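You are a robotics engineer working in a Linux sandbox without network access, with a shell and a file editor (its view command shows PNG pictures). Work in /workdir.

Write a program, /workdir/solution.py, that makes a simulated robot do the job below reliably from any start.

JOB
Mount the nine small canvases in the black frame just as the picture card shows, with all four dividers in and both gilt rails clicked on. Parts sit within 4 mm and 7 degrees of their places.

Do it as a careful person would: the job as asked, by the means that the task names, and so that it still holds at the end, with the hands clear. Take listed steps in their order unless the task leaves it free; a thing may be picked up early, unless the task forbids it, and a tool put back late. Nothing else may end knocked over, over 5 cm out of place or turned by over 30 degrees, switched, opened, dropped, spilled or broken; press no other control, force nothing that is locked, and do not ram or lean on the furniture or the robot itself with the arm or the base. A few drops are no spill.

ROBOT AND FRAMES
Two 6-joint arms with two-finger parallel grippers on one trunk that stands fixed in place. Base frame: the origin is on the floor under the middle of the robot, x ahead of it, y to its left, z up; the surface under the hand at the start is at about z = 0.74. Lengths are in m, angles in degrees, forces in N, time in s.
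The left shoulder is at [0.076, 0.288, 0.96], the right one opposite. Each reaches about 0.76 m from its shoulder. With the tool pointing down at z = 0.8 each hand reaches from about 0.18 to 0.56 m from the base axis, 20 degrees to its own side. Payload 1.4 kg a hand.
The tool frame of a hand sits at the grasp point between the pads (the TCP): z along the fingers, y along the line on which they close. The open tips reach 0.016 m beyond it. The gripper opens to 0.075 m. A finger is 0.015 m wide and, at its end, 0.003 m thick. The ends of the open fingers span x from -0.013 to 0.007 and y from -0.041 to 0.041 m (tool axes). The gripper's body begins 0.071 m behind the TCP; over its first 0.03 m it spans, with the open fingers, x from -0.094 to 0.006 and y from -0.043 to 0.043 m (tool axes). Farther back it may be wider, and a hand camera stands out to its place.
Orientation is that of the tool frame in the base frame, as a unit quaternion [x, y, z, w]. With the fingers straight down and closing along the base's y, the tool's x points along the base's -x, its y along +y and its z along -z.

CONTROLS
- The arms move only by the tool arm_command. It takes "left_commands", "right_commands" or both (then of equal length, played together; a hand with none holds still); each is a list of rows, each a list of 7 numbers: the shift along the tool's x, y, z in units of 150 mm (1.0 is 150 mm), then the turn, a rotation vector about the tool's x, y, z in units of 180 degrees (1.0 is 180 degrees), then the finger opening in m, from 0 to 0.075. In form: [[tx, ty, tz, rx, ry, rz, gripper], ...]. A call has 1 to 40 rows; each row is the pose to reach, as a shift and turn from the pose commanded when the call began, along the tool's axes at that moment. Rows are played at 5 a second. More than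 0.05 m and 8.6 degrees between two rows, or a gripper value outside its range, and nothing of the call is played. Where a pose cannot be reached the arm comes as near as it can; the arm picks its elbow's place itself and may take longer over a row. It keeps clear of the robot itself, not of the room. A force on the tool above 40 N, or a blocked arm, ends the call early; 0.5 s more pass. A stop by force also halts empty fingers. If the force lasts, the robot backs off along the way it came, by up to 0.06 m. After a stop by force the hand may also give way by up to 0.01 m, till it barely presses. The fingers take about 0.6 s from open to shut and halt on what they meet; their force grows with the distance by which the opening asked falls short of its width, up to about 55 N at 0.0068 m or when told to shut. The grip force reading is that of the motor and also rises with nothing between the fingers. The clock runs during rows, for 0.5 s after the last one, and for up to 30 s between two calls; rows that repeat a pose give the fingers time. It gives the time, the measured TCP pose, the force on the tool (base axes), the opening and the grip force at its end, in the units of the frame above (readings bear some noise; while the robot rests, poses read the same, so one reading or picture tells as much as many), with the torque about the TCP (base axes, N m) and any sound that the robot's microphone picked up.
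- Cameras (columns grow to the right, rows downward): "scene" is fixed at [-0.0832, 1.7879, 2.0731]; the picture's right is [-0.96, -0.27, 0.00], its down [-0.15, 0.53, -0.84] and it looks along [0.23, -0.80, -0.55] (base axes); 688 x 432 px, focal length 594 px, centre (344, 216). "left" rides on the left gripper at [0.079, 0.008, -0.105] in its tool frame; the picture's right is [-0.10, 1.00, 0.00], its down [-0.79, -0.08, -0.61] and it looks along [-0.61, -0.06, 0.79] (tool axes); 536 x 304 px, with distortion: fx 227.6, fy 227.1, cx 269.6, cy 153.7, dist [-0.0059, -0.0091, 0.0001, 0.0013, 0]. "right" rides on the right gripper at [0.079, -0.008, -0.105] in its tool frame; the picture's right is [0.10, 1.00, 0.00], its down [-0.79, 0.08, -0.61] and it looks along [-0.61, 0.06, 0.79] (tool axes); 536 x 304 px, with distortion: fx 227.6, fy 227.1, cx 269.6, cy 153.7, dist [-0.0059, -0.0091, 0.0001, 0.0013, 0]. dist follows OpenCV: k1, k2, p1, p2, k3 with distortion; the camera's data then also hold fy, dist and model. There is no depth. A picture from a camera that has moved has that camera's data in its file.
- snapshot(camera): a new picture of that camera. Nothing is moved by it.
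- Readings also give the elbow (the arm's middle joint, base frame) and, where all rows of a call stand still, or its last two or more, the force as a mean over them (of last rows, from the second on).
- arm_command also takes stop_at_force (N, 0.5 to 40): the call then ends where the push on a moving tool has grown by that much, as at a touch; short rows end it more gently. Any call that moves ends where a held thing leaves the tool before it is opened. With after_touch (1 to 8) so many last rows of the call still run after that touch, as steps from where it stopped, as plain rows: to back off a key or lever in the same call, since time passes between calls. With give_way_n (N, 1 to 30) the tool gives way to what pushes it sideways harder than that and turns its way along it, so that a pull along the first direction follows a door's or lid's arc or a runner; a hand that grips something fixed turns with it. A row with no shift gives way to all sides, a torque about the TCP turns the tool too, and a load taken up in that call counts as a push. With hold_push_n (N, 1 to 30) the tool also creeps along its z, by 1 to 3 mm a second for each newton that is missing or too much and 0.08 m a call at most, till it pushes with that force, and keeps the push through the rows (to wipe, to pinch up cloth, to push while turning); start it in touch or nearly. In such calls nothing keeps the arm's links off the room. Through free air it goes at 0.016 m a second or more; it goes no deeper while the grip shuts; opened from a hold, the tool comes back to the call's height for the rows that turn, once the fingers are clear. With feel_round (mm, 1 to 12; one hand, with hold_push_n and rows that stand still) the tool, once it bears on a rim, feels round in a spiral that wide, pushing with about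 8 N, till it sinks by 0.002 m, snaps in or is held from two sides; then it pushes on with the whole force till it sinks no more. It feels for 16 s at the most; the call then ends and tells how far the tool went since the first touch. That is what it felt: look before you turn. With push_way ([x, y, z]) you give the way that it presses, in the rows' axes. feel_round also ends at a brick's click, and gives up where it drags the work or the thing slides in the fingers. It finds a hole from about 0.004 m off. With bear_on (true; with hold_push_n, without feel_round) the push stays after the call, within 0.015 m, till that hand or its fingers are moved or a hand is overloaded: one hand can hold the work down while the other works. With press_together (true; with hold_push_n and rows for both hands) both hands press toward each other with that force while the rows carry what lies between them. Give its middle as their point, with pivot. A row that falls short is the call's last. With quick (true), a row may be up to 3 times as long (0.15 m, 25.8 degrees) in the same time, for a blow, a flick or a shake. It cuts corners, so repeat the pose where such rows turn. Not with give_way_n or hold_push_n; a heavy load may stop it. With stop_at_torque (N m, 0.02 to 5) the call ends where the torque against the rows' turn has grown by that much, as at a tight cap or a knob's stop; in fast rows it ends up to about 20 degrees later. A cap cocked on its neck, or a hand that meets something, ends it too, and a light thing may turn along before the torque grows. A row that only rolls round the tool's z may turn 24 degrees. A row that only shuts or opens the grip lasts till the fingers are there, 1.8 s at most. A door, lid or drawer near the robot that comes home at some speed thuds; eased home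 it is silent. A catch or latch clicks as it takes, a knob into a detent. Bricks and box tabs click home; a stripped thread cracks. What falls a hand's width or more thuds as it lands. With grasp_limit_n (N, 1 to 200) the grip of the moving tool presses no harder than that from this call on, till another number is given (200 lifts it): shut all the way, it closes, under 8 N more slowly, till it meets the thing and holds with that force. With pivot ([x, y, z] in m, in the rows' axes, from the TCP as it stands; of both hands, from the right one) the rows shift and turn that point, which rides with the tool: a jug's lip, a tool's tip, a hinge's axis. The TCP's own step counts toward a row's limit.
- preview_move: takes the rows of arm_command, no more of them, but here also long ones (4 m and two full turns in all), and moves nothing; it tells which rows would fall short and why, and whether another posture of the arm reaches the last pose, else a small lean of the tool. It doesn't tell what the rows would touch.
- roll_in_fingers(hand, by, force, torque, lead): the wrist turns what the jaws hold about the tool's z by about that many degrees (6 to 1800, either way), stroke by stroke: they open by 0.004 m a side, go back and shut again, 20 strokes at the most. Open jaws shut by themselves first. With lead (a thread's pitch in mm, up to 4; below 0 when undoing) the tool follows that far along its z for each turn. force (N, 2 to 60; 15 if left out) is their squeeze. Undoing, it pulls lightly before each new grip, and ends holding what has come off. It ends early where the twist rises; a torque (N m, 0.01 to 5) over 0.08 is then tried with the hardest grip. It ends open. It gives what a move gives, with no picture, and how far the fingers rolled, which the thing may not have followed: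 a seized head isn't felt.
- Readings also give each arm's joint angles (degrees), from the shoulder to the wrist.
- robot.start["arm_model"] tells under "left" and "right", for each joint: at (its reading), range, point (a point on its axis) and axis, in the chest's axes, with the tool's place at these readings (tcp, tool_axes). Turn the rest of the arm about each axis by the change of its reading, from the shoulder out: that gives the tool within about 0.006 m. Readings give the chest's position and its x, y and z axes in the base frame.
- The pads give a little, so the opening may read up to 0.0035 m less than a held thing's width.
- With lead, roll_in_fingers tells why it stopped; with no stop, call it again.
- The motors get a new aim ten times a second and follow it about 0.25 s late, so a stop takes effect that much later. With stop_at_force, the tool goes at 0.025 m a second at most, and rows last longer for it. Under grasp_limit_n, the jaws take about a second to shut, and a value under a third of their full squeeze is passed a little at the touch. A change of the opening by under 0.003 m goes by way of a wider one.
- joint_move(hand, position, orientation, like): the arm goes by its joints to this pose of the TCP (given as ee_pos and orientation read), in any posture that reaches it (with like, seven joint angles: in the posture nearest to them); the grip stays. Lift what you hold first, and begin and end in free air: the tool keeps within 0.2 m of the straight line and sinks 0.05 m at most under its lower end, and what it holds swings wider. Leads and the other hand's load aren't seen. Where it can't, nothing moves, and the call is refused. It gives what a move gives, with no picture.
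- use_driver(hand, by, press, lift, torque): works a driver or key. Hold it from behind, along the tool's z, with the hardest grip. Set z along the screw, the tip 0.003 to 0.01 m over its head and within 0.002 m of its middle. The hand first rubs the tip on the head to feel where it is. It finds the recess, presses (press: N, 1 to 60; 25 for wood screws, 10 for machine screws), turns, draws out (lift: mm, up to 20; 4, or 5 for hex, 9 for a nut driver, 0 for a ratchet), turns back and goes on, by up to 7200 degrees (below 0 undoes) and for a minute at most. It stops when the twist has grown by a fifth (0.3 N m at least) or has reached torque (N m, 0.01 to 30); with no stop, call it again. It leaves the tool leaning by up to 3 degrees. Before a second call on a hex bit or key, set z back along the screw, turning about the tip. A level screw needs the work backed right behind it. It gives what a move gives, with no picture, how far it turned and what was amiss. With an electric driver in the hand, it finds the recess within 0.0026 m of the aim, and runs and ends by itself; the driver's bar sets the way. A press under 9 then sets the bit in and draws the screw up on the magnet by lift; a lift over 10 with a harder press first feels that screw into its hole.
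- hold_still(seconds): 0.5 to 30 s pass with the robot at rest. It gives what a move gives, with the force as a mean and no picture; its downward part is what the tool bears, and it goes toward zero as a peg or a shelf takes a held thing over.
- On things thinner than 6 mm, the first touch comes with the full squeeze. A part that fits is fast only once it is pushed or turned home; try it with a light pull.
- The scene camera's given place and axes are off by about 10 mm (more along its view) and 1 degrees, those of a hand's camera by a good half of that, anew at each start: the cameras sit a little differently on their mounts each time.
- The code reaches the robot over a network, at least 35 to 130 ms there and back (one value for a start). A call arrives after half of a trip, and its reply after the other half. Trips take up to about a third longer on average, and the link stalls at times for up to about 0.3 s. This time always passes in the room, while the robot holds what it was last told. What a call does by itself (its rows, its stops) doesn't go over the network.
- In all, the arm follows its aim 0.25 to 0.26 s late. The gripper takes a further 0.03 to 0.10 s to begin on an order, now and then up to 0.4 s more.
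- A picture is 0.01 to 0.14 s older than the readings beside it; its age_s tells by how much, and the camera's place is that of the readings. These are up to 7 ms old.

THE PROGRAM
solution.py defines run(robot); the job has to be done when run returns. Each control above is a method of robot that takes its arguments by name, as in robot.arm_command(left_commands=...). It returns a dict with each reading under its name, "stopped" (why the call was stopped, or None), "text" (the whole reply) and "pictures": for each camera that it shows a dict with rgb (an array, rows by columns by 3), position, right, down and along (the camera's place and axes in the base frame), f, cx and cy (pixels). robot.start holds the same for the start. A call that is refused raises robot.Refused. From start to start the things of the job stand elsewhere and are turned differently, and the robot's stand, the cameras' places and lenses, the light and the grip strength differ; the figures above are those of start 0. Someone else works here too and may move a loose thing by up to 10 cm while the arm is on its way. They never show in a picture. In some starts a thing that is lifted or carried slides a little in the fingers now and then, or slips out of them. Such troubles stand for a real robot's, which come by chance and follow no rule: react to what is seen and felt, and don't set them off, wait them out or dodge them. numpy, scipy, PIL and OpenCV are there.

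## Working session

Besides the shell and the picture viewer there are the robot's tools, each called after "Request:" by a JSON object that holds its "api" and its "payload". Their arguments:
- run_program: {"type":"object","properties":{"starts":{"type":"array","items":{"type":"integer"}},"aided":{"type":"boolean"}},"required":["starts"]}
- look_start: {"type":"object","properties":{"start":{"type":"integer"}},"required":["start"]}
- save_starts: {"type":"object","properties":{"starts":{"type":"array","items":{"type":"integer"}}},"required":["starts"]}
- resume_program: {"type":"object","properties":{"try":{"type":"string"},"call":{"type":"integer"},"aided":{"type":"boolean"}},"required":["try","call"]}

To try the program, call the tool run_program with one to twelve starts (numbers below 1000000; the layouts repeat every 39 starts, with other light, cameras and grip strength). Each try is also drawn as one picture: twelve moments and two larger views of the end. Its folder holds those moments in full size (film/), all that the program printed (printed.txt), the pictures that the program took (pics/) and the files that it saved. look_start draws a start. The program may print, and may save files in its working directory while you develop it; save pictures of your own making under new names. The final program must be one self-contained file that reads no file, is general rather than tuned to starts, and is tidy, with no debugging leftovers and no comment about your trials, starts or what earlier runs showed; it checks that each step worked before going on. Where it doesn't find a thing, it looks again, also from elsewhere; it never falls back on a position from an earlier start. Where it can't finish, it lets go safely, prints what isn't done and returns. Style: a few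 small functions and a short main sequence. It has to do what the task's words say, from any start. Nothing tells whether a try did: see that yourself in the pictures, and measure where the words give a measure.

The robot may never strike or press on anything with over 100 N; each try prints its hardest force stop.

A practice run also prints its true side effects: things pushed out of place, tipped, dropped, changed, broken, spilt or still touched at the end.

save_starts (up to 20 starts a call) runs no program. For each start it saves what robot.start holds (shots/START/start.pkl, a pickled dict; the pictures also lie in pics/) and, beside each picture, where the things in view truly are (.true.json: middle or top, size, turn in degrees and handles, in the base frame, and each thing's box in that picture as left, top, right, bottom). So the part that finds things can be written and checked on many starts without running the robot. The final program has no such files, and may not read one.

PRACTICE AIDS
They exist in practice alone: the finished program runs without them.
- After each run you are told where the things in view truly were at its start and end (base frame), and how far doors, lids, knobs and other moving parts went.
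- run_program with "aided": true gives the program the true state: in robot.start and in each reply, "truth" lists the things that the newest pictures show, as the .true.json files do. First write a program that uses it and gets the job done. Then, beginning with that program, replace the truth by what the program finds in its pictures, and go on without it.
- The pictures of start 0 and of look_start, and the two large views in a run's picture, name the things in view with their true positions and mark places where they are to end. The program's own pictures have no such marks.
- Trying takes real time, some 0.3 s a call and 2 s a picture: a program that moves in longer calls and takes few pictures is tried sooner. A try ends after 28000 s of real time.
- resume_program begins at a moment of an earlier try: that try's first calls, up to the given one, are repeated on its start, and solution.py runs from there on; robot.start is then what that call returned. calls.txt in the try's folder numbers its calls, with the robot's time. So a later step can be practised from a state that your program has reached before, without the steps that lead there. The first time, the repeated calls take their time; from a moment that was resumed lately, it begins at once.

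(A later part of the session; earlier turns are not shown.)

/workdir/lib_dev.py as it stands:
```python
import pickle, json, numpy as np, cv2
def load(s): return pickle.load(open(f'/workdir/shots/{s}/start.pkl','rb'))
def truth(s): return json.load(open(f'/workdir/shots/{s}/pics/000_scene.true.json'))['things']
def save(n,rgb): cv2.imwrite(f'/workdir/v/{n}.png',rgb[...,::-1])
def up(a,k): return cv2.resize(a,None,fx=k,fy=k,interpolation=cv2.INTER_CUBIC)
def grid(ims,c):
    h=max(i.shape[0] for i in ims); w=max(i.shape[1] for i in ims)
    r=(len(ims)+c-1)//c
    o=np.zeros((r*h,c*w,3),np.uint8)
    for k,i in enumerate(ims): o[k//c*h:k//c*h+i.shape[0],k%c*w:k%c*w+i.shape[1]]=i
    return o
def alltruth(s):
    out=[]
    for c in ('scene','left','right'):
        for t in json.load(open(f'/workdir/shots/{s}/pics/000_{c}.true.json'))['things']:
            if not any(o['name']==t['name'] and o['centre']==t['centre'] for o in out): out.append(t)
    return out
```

```bash
cd /workdir; ls -R runs/004_start1 | head -60; head -c 1500 runs/004_start1/printed.txt; echo; cat runs/004_start1/calls.txt | head -20
```

```text
runs/004_start1:
calls.txt
film
film.png
log.pkl
pics
printed.txt
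solution.py

runs/004_start1/film:
00_0s.png
01_6s.png
02_11s.png
03_18s.png
04_26s.png
05_34s.png
06_34s.png
07_39s.png
08_45s.png
09_50s.png
10_58s.png
11_58s.png

runs/004_start1/pics:
000_left.json
000_left.png
000_right.json
000_right.png
000_scene.json
000_scene.png
004_right.json
004_right.png
006_right.json
006_right.png
008_right.json
008_right.png
011_right.json
011_right.png
013_right.json
013_right.png
015_right.json
015_right.png
018_right.json
018_right.png
020_right.json
020_right.png
022_right.json
022_right.png
025_right.json
025_right.png
027_right.json
027_right.png
030_right.json
030_right.png
032_right.json
032_right.png
036_left.json
036_left.png
038_left.json
038_left.png
/workdir/runs/004_start1 ['.link', 'solution.py', 'printed.txt', 'pics'] True ['Refused', 'start']
[{'name': 'floater frame', 'centre': [0.443, -0.124, 0.751], 'size': [0.244, 0.244, 0.023], 'yaw': -90.0, 'tilt': 0, 'foot_top_z': [0.74, 0.763]}, {'name': 'short divider', 'centre': [0.437, 0.168, 0.757], 'size': [0.014, 0.196, 0.01], 'yaw': -90.0, 'tilt': 0, 'foot_top_z': [0.752, 0.762]}, {'name': 'long divider', 'centre': [0.437, 0.124, 0.757], 'size': [0.014, 0.208, 0.01], 'yaw': -90.0, 'tilt': 0, 'foot_top_z': [0.752, 0.762]}, {'name': 'short divider', 'centre': [0.437, 0.08, 0.757], 'size': [0.014, 0.196, 0.01], 'yaw': -90.0, 'tilt': 0, 'foot_top_z': [0.752, 0.762]}, {'name': 'long divider', 'centre': [0.437, 0.036, 0.757], 'size': [0.014, 0.208, 0.01], 'yaw': -90.0, 'tilt': 0, 'foot_top_z': [0.752, 0.762]}, {'name': 'moon canvas', 'centre': [0.631, -0.411, 0.751], 'size': [0.05, 0.05, 0.022], 'yaw': -170.0, 'tilt': 0, 'foot_top_z': [0.74, 0.762]}, {'name': 'cloud canvas', 'centre': [0.539, -0.568, 0.751], 'size': [0.05, 0.05, 0.022], 'yaw': -144.0, 'tilt': 0, 'foot_top_z': [0.74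, 0.762]}, {'name': 'bird canvas', 'centre': [0.427, -0.568, 0.751], 'size': [0.05, 0.05, 0.022], 'yaw': 170.0, 'tilt': 0, 'foot_top_z': [0.74, 0.762]}, {'name': 'mountain canvas', 'centre': [0.433, -0.475, 0.751], 'size': [0.05, 0.05, 0.022], 'yaw': -107.0, 'tilt': 0, 'foot_top_z': [0.74, 0.762]}, {'name': 'sun canvas', 'centre': [0.449, -0.314, 0.751], 'size': [0.05, 0.05, 0.022], 'yaw': 103.0, '
1 3.0 s arm_command
2 5.6 s arm_command
3 5.8 s snapshot
4 6.8 s arm_command
5 7.0 s snapshot
6 8.8 s arm_command
7 9.0 s snapshot
8 10.8 s arm_command
9 10.9 s snapshot
10 13.4 s arm_command
11 13.5 s snapshot
12 15.4 s arm_command
13 15.5 s snapshot
14 17.5 s arm_command
15 17.6 s snapshot
16 20.1 s arm_command
17 20.2 s snapshot
18 22.2 s arm_command
19 22.4 s snapshot
20 25.8 s arm_command
```

View /workdir/runs/004_start1/film.png

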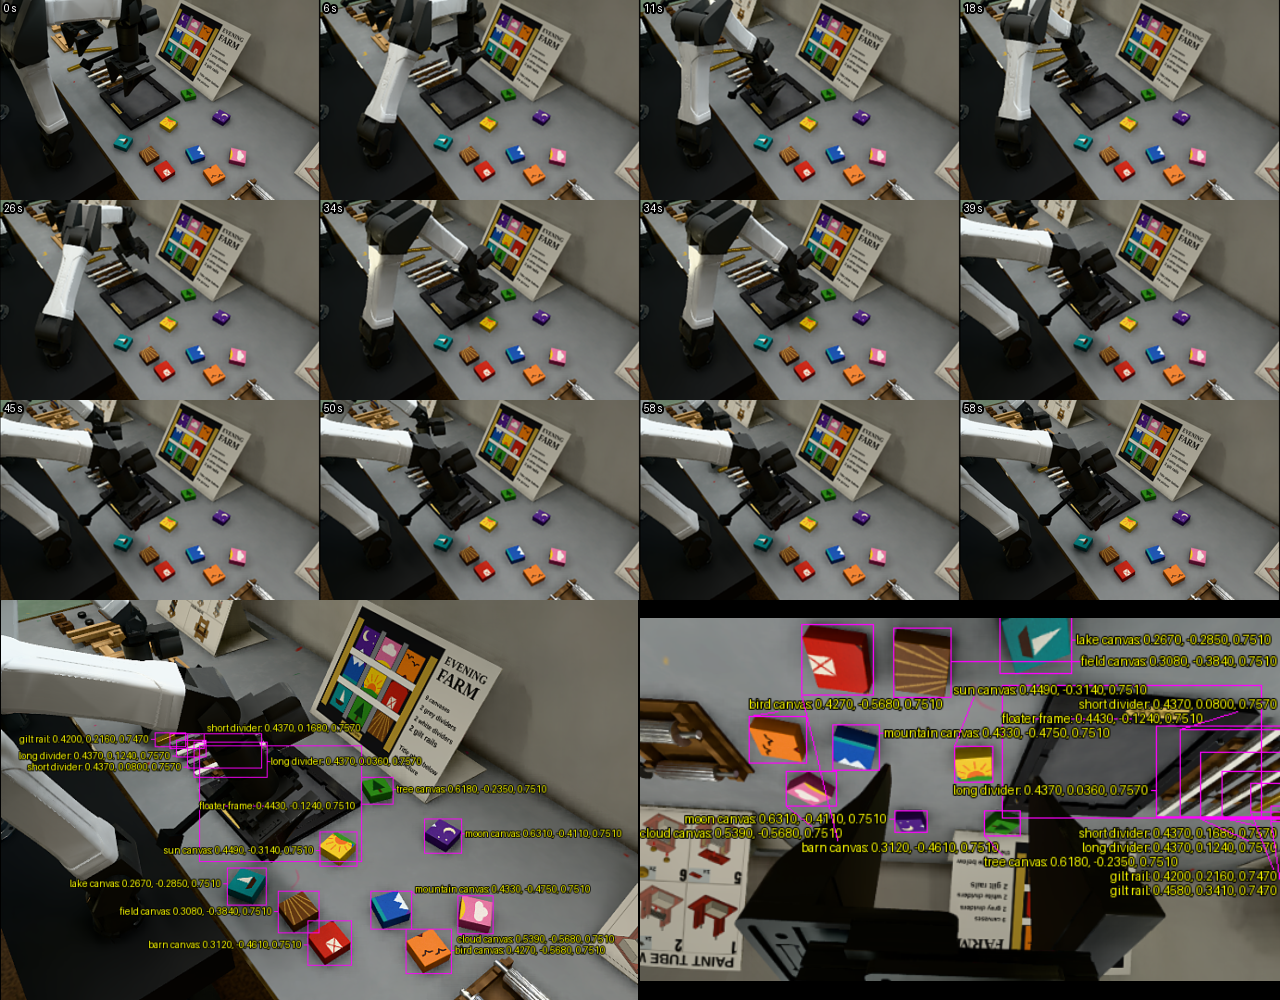

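```bash
cd /workdir; python3 -c "
from lib_dev import *
L=pickle.load(open('runs/004_start1/log.pkl','rb'))
ims=[l['s']['pictures'][l['h']]['rgb'] for l in L]
g=lambda a:(255*(a/255.)**0.6).astype(np.uint8)
save('a',grid([up(g(i),1.8) for i in ims[:8]],2))
save('b',grid([up(g(i),1.8) for i in ims[8:13]],2))
save('c',grid([up(g(i),1.8) for i in ims[13:]],2))
print(L[0]['s']['truth'][:2], L[0]['s']['pictures']['right'].keys())
print(L[0]['r'].keys())
"
```

```text
[{'name': 'floater frame', 'centre': [0.443, -0.124, 0.751], 'size': [0.244, 0.244, 0.023], 'yaw': -90.0, 'tilt': 0, 'foot_top_z': [0.74, 0.763]}, {'name': 'short divider', 'centre': [0.437, 0.168, 0.757], 'size': [0.014, 0.196, 0.01], 'yaw': -90.0, 'tilt': 0, 'foot_top_z': [0.752, 0.762]}] dict_keys(['position', 'right', 'down', 'along', 'f', 'cx', 'cy', 'fy', 'dist', 'model', 'age_s', 'rgb'])
dict_keys(['stopped', 'text', 'time_s', 'left_ee_pos', 'left_orientation', 'left_contact_force', 'left_mean force', 'left_torque', 'left_finger_gap', 'left_grip_force', 'left_joint angles', 'left_elbow', 'right_ee_pos', 'right_orientation', 'right_contact_force', 'right_mean force', 'right_torque', 'right_finger_gap', 'right_grip_force', 'right_joint angles', 'right_elbow', "right joints allow a turn about the tool's z of", 'chest position', 'chest axes', 'truth', 'pictures'])
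```

View /workdir/v/a.png

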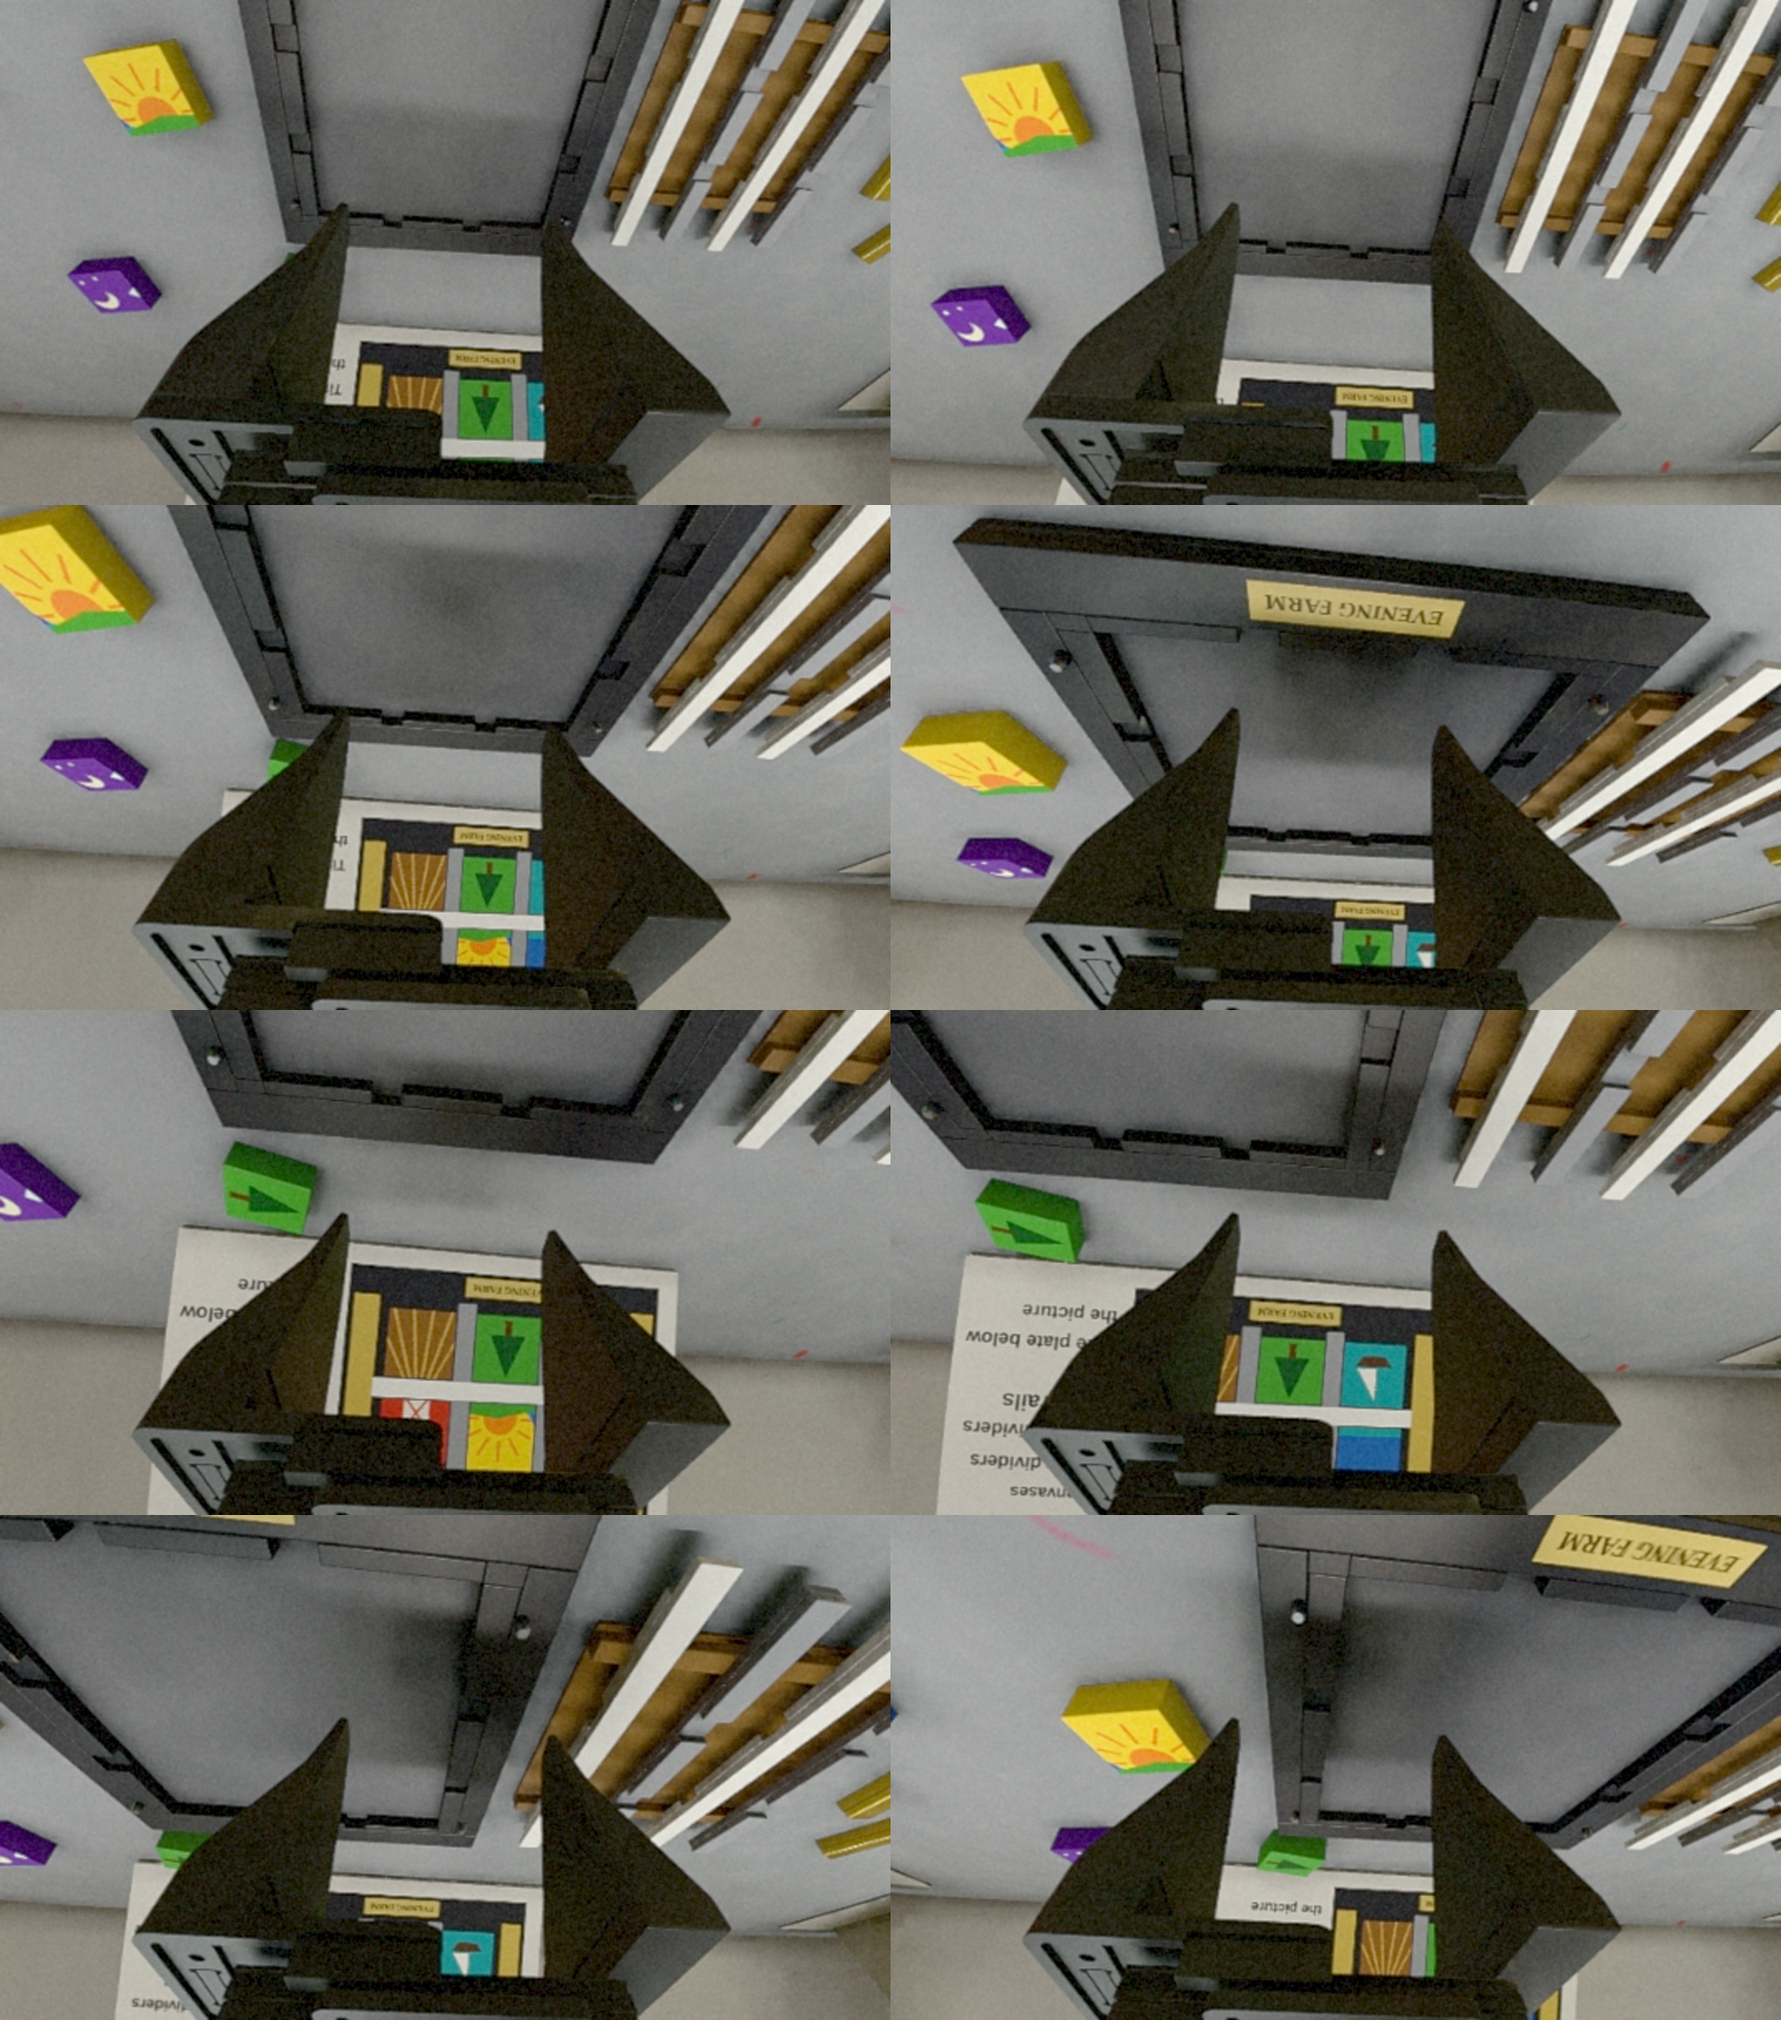

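View /workdir/v/c.png

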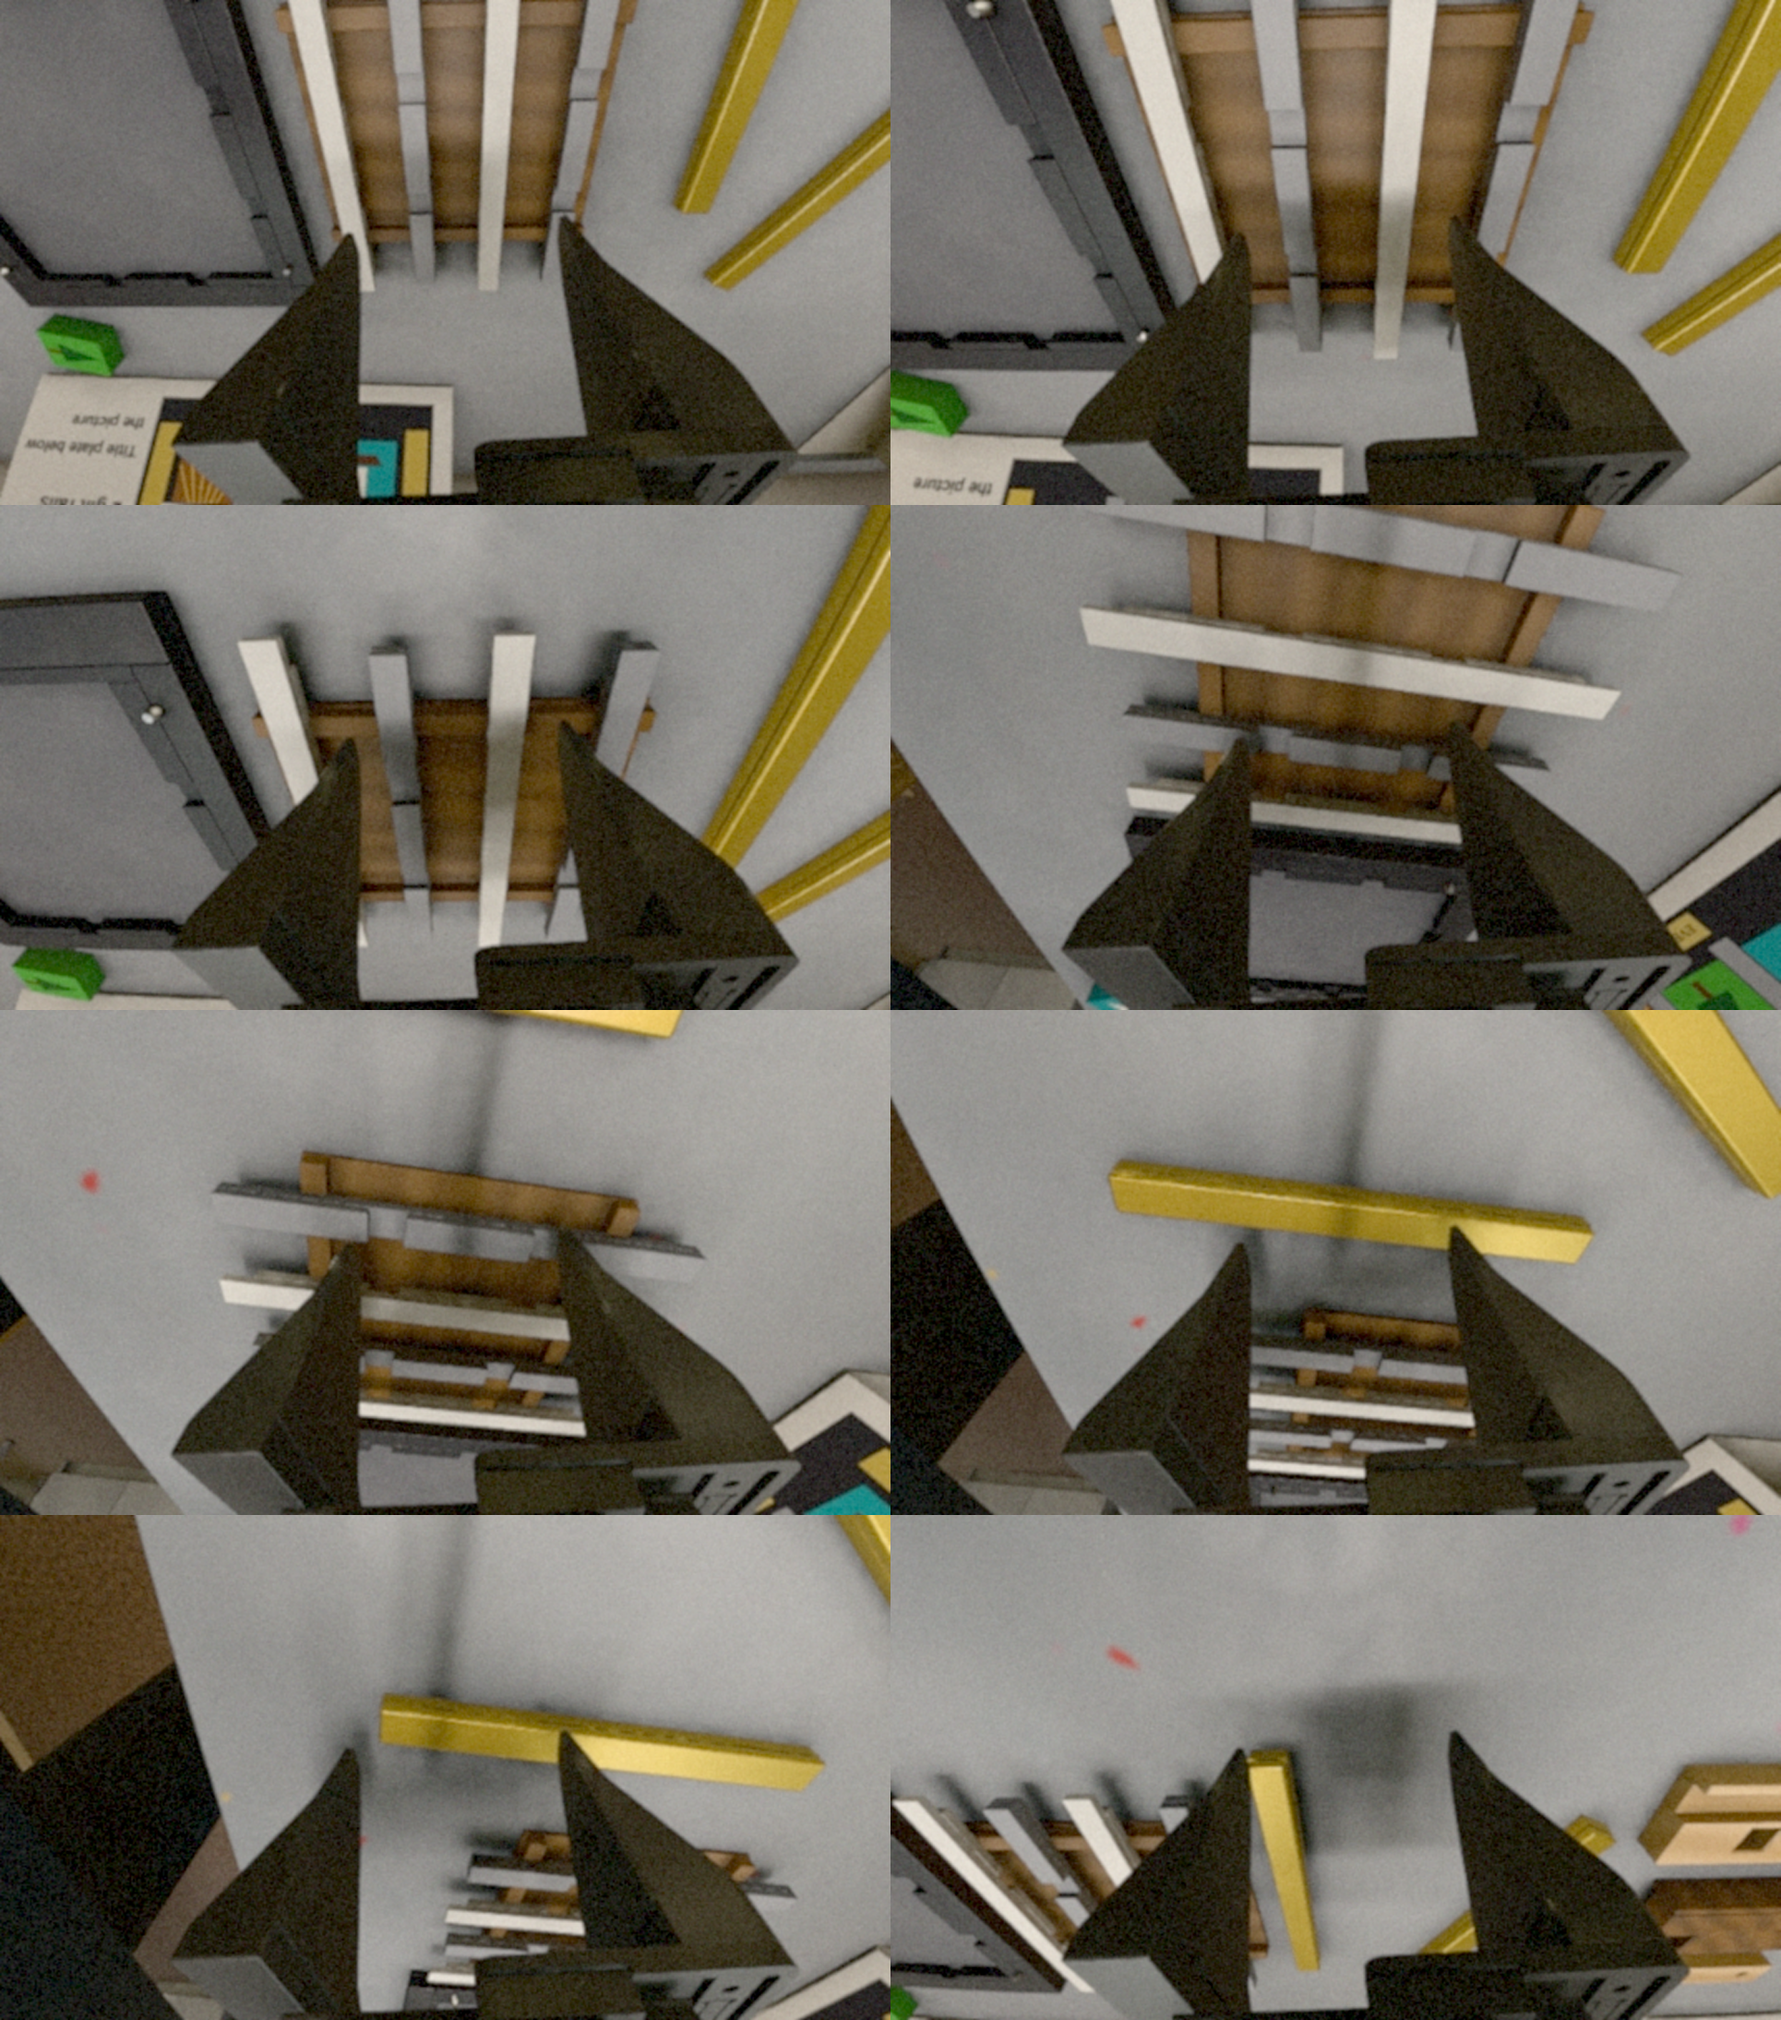

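```bash
cd /workdir; cat > geo.py <<'E'
import numpy as np, cv2
from scipy.spatial.transform import Rotation as Ro
def mk(R=np.eye(3),p=(0,0,0)):
    T=np.eye(4); T[:3,:3]=R; T[:3,3]=p; return T
def inv(T): return mk(T[:3,:3].T,-T[:3,:3].T@T[:3,3])
def rot(v): return cv2.Rodrigues(np.radians(np.asarray(v,float)))[0]
def rotvec(T): return Ro.from_matrix(T[:3,:3]).as_rotvec(degrees=True)
def flat(x,y,z,yaw): return mk(rot([0,0,yaw]),(x,y,z))
def app(T,P): return P@T[:3,:3].T+T[:3,3]
def campose(p): 
    R=np.c_[p['right'],p['down'],p['along']]
    return mk(Ro.from_matrix(R).as_matrix(),p['position'])
def toolpose(r,h): return mk(Ro.from_quat(r[h+'_orientation']).as_matrix(),r[h+'_ee_pos'])
def Kof(p): return np.array([[p['f'],0,p['cx']],[0,p.get('fy',p['f']),p['cy']],[0,0,1]])
def proj(p,Pc):
    x=Pc[...,0]/Pc[...,2]; y=Pc[...,1]/Pc[...,2]
    k1,k2,p1,p2,k3=p.get('dist',np.zeros(5))
    r2=np.minimum(x*x+y*y,3); k=1+k1*r2+k2*r2*r2
    return np.stack([(x*k+2*p1*x*y+p2*(r2+2*x*x))*p['f']+p['cx'],(y*k+p1*(r2+2*y*y)+2*p2*x*y)*p.get('fy',p['f'])+p['cy']],-1)
def rays(p,uv):
    n=cv2.undistortPoints(np.asarray(uv,float).reshape(-1,1,2),Kof(p),np.asarray(p.get('dist',np.zeros(5)),float)).reshape(-1,2)
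    return np.c_[n,np.ones(len(n))]
def rectify(p,C,z,x0,x1,y0,y1,res,img=None):
    X,Y=np.meshgrid(np.arange(x0,x1,res),np.arange(y1,y0,-res))
    Pc=app(inv(C),np.stack([X,Y,np.full_like(X,z)],-1))
    uv=proj(p,Pc).astype(np.float32); uv[Pc[...,2]<0.02]=-10
    return cv2.remap(p['rgb'] if img is None else img,uv[...,0],uv[...,1],cv2.INTER_CUBIC)
E
cat > solution.py <<'E'
import numpy as np, pickle, os, time, sys
sys.path.insert(0,'/workdir')
from geo import *
def down(p,yaw=0,pitch=0,roll=0):
    return mk((Ro.from_euler('z',yaw,degrees=True)*Ro.from_euler('y',180-pitch,degrees=True)*Ro.from_euler('x',roll,degrees=True)).as_matrix(),p)
LOG=[]
def run(robot):
    cmd={h:toolpose(robot.start,h) for h in ('left','right')}
    f=[t for t in robot.start['truth'] if t['name']=='floater frame'][0]
    def go(h,T,g=0.075,hold=2):
        D=inv(cmd[h])@T; rv=rotvec(D)
        n=int(max(np.linalg.norm(D[:3,3])/0.03,np.linalg.norm(rv)/7,1))+1
        rows=[list(D[:3,3]*min(k/n,1)/0.15)+list(rv*min(k/n,1)/180)+[g] for k in range(1,n+1+hold)]
        r=robot.arm_command(**{h+'_commands':rows}); cmd[h]=T
        E=inv(T)@toolpose(r,h)
        if np.linalg.norm(E[:3,3])>0.008 or np.linalg.norm(rotvec(E))>2: cmd[h]=toolpose(r,h); print(r['text'][:300])
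        print(h,'err',np.round((toolpose(r,h)[:3,3]-T[:3,3])*1000,1),np.round(rotvec(E),2),r['stopped'],r[h+'_joint angles'])
        return r
    def snap(h,r,T):
        s=robot.snapshot(camera=h); LOG.append(dict(h=h,r=r,s=s,T=T,F=f)); 
    F=np.array([f['centre'][0],f['centre'][1],0.76])
    for h,o,sg in (('right','left',1),('left','right',-1)):
        go(o,down([0.3,0.35*sg,0.95]))
        for d,yaw,pitch,g in [((-0.12,0,0.15),0,0,0.075),((-0.12,0,0.15),0,0,0.05),((-0.12,0,0.15),0,0,0.02),((-0.12,0,0.15),0,0,0.0),((-0.1,0,0.08),0,0,0),((-0.08,0,0.03),0,0,0),((-0.06,0.09,0.03),0,0,0),((-0.06,-0.09,0.03),0,0,0),((0.03,0,0.03),0,20,0),((-0.1,0,0.04),0,35,0),((0,-0.08*sg,0.05),90*sg,0,0),((0,-0.06*sg,0.1),130*sg,0,0),((0,0,0.03),90*sg,0,0),((-0.05,-0.08*sg,0.05),45*sg,0,0),((-0.05,0.05*sg,0.05),-45*sg,0,0),((0,0.05*sg,0.05),-75*sg,0,0),((-0.12,0,0.15),0,0,0.075)]:
            T=down(F+d,yaw,pitch); r=go(h,T,g,4); snap(h,r,T)
    pickle.dump(LOG,open('log.pkl','wb'))
E
```

```text
(no output)
```

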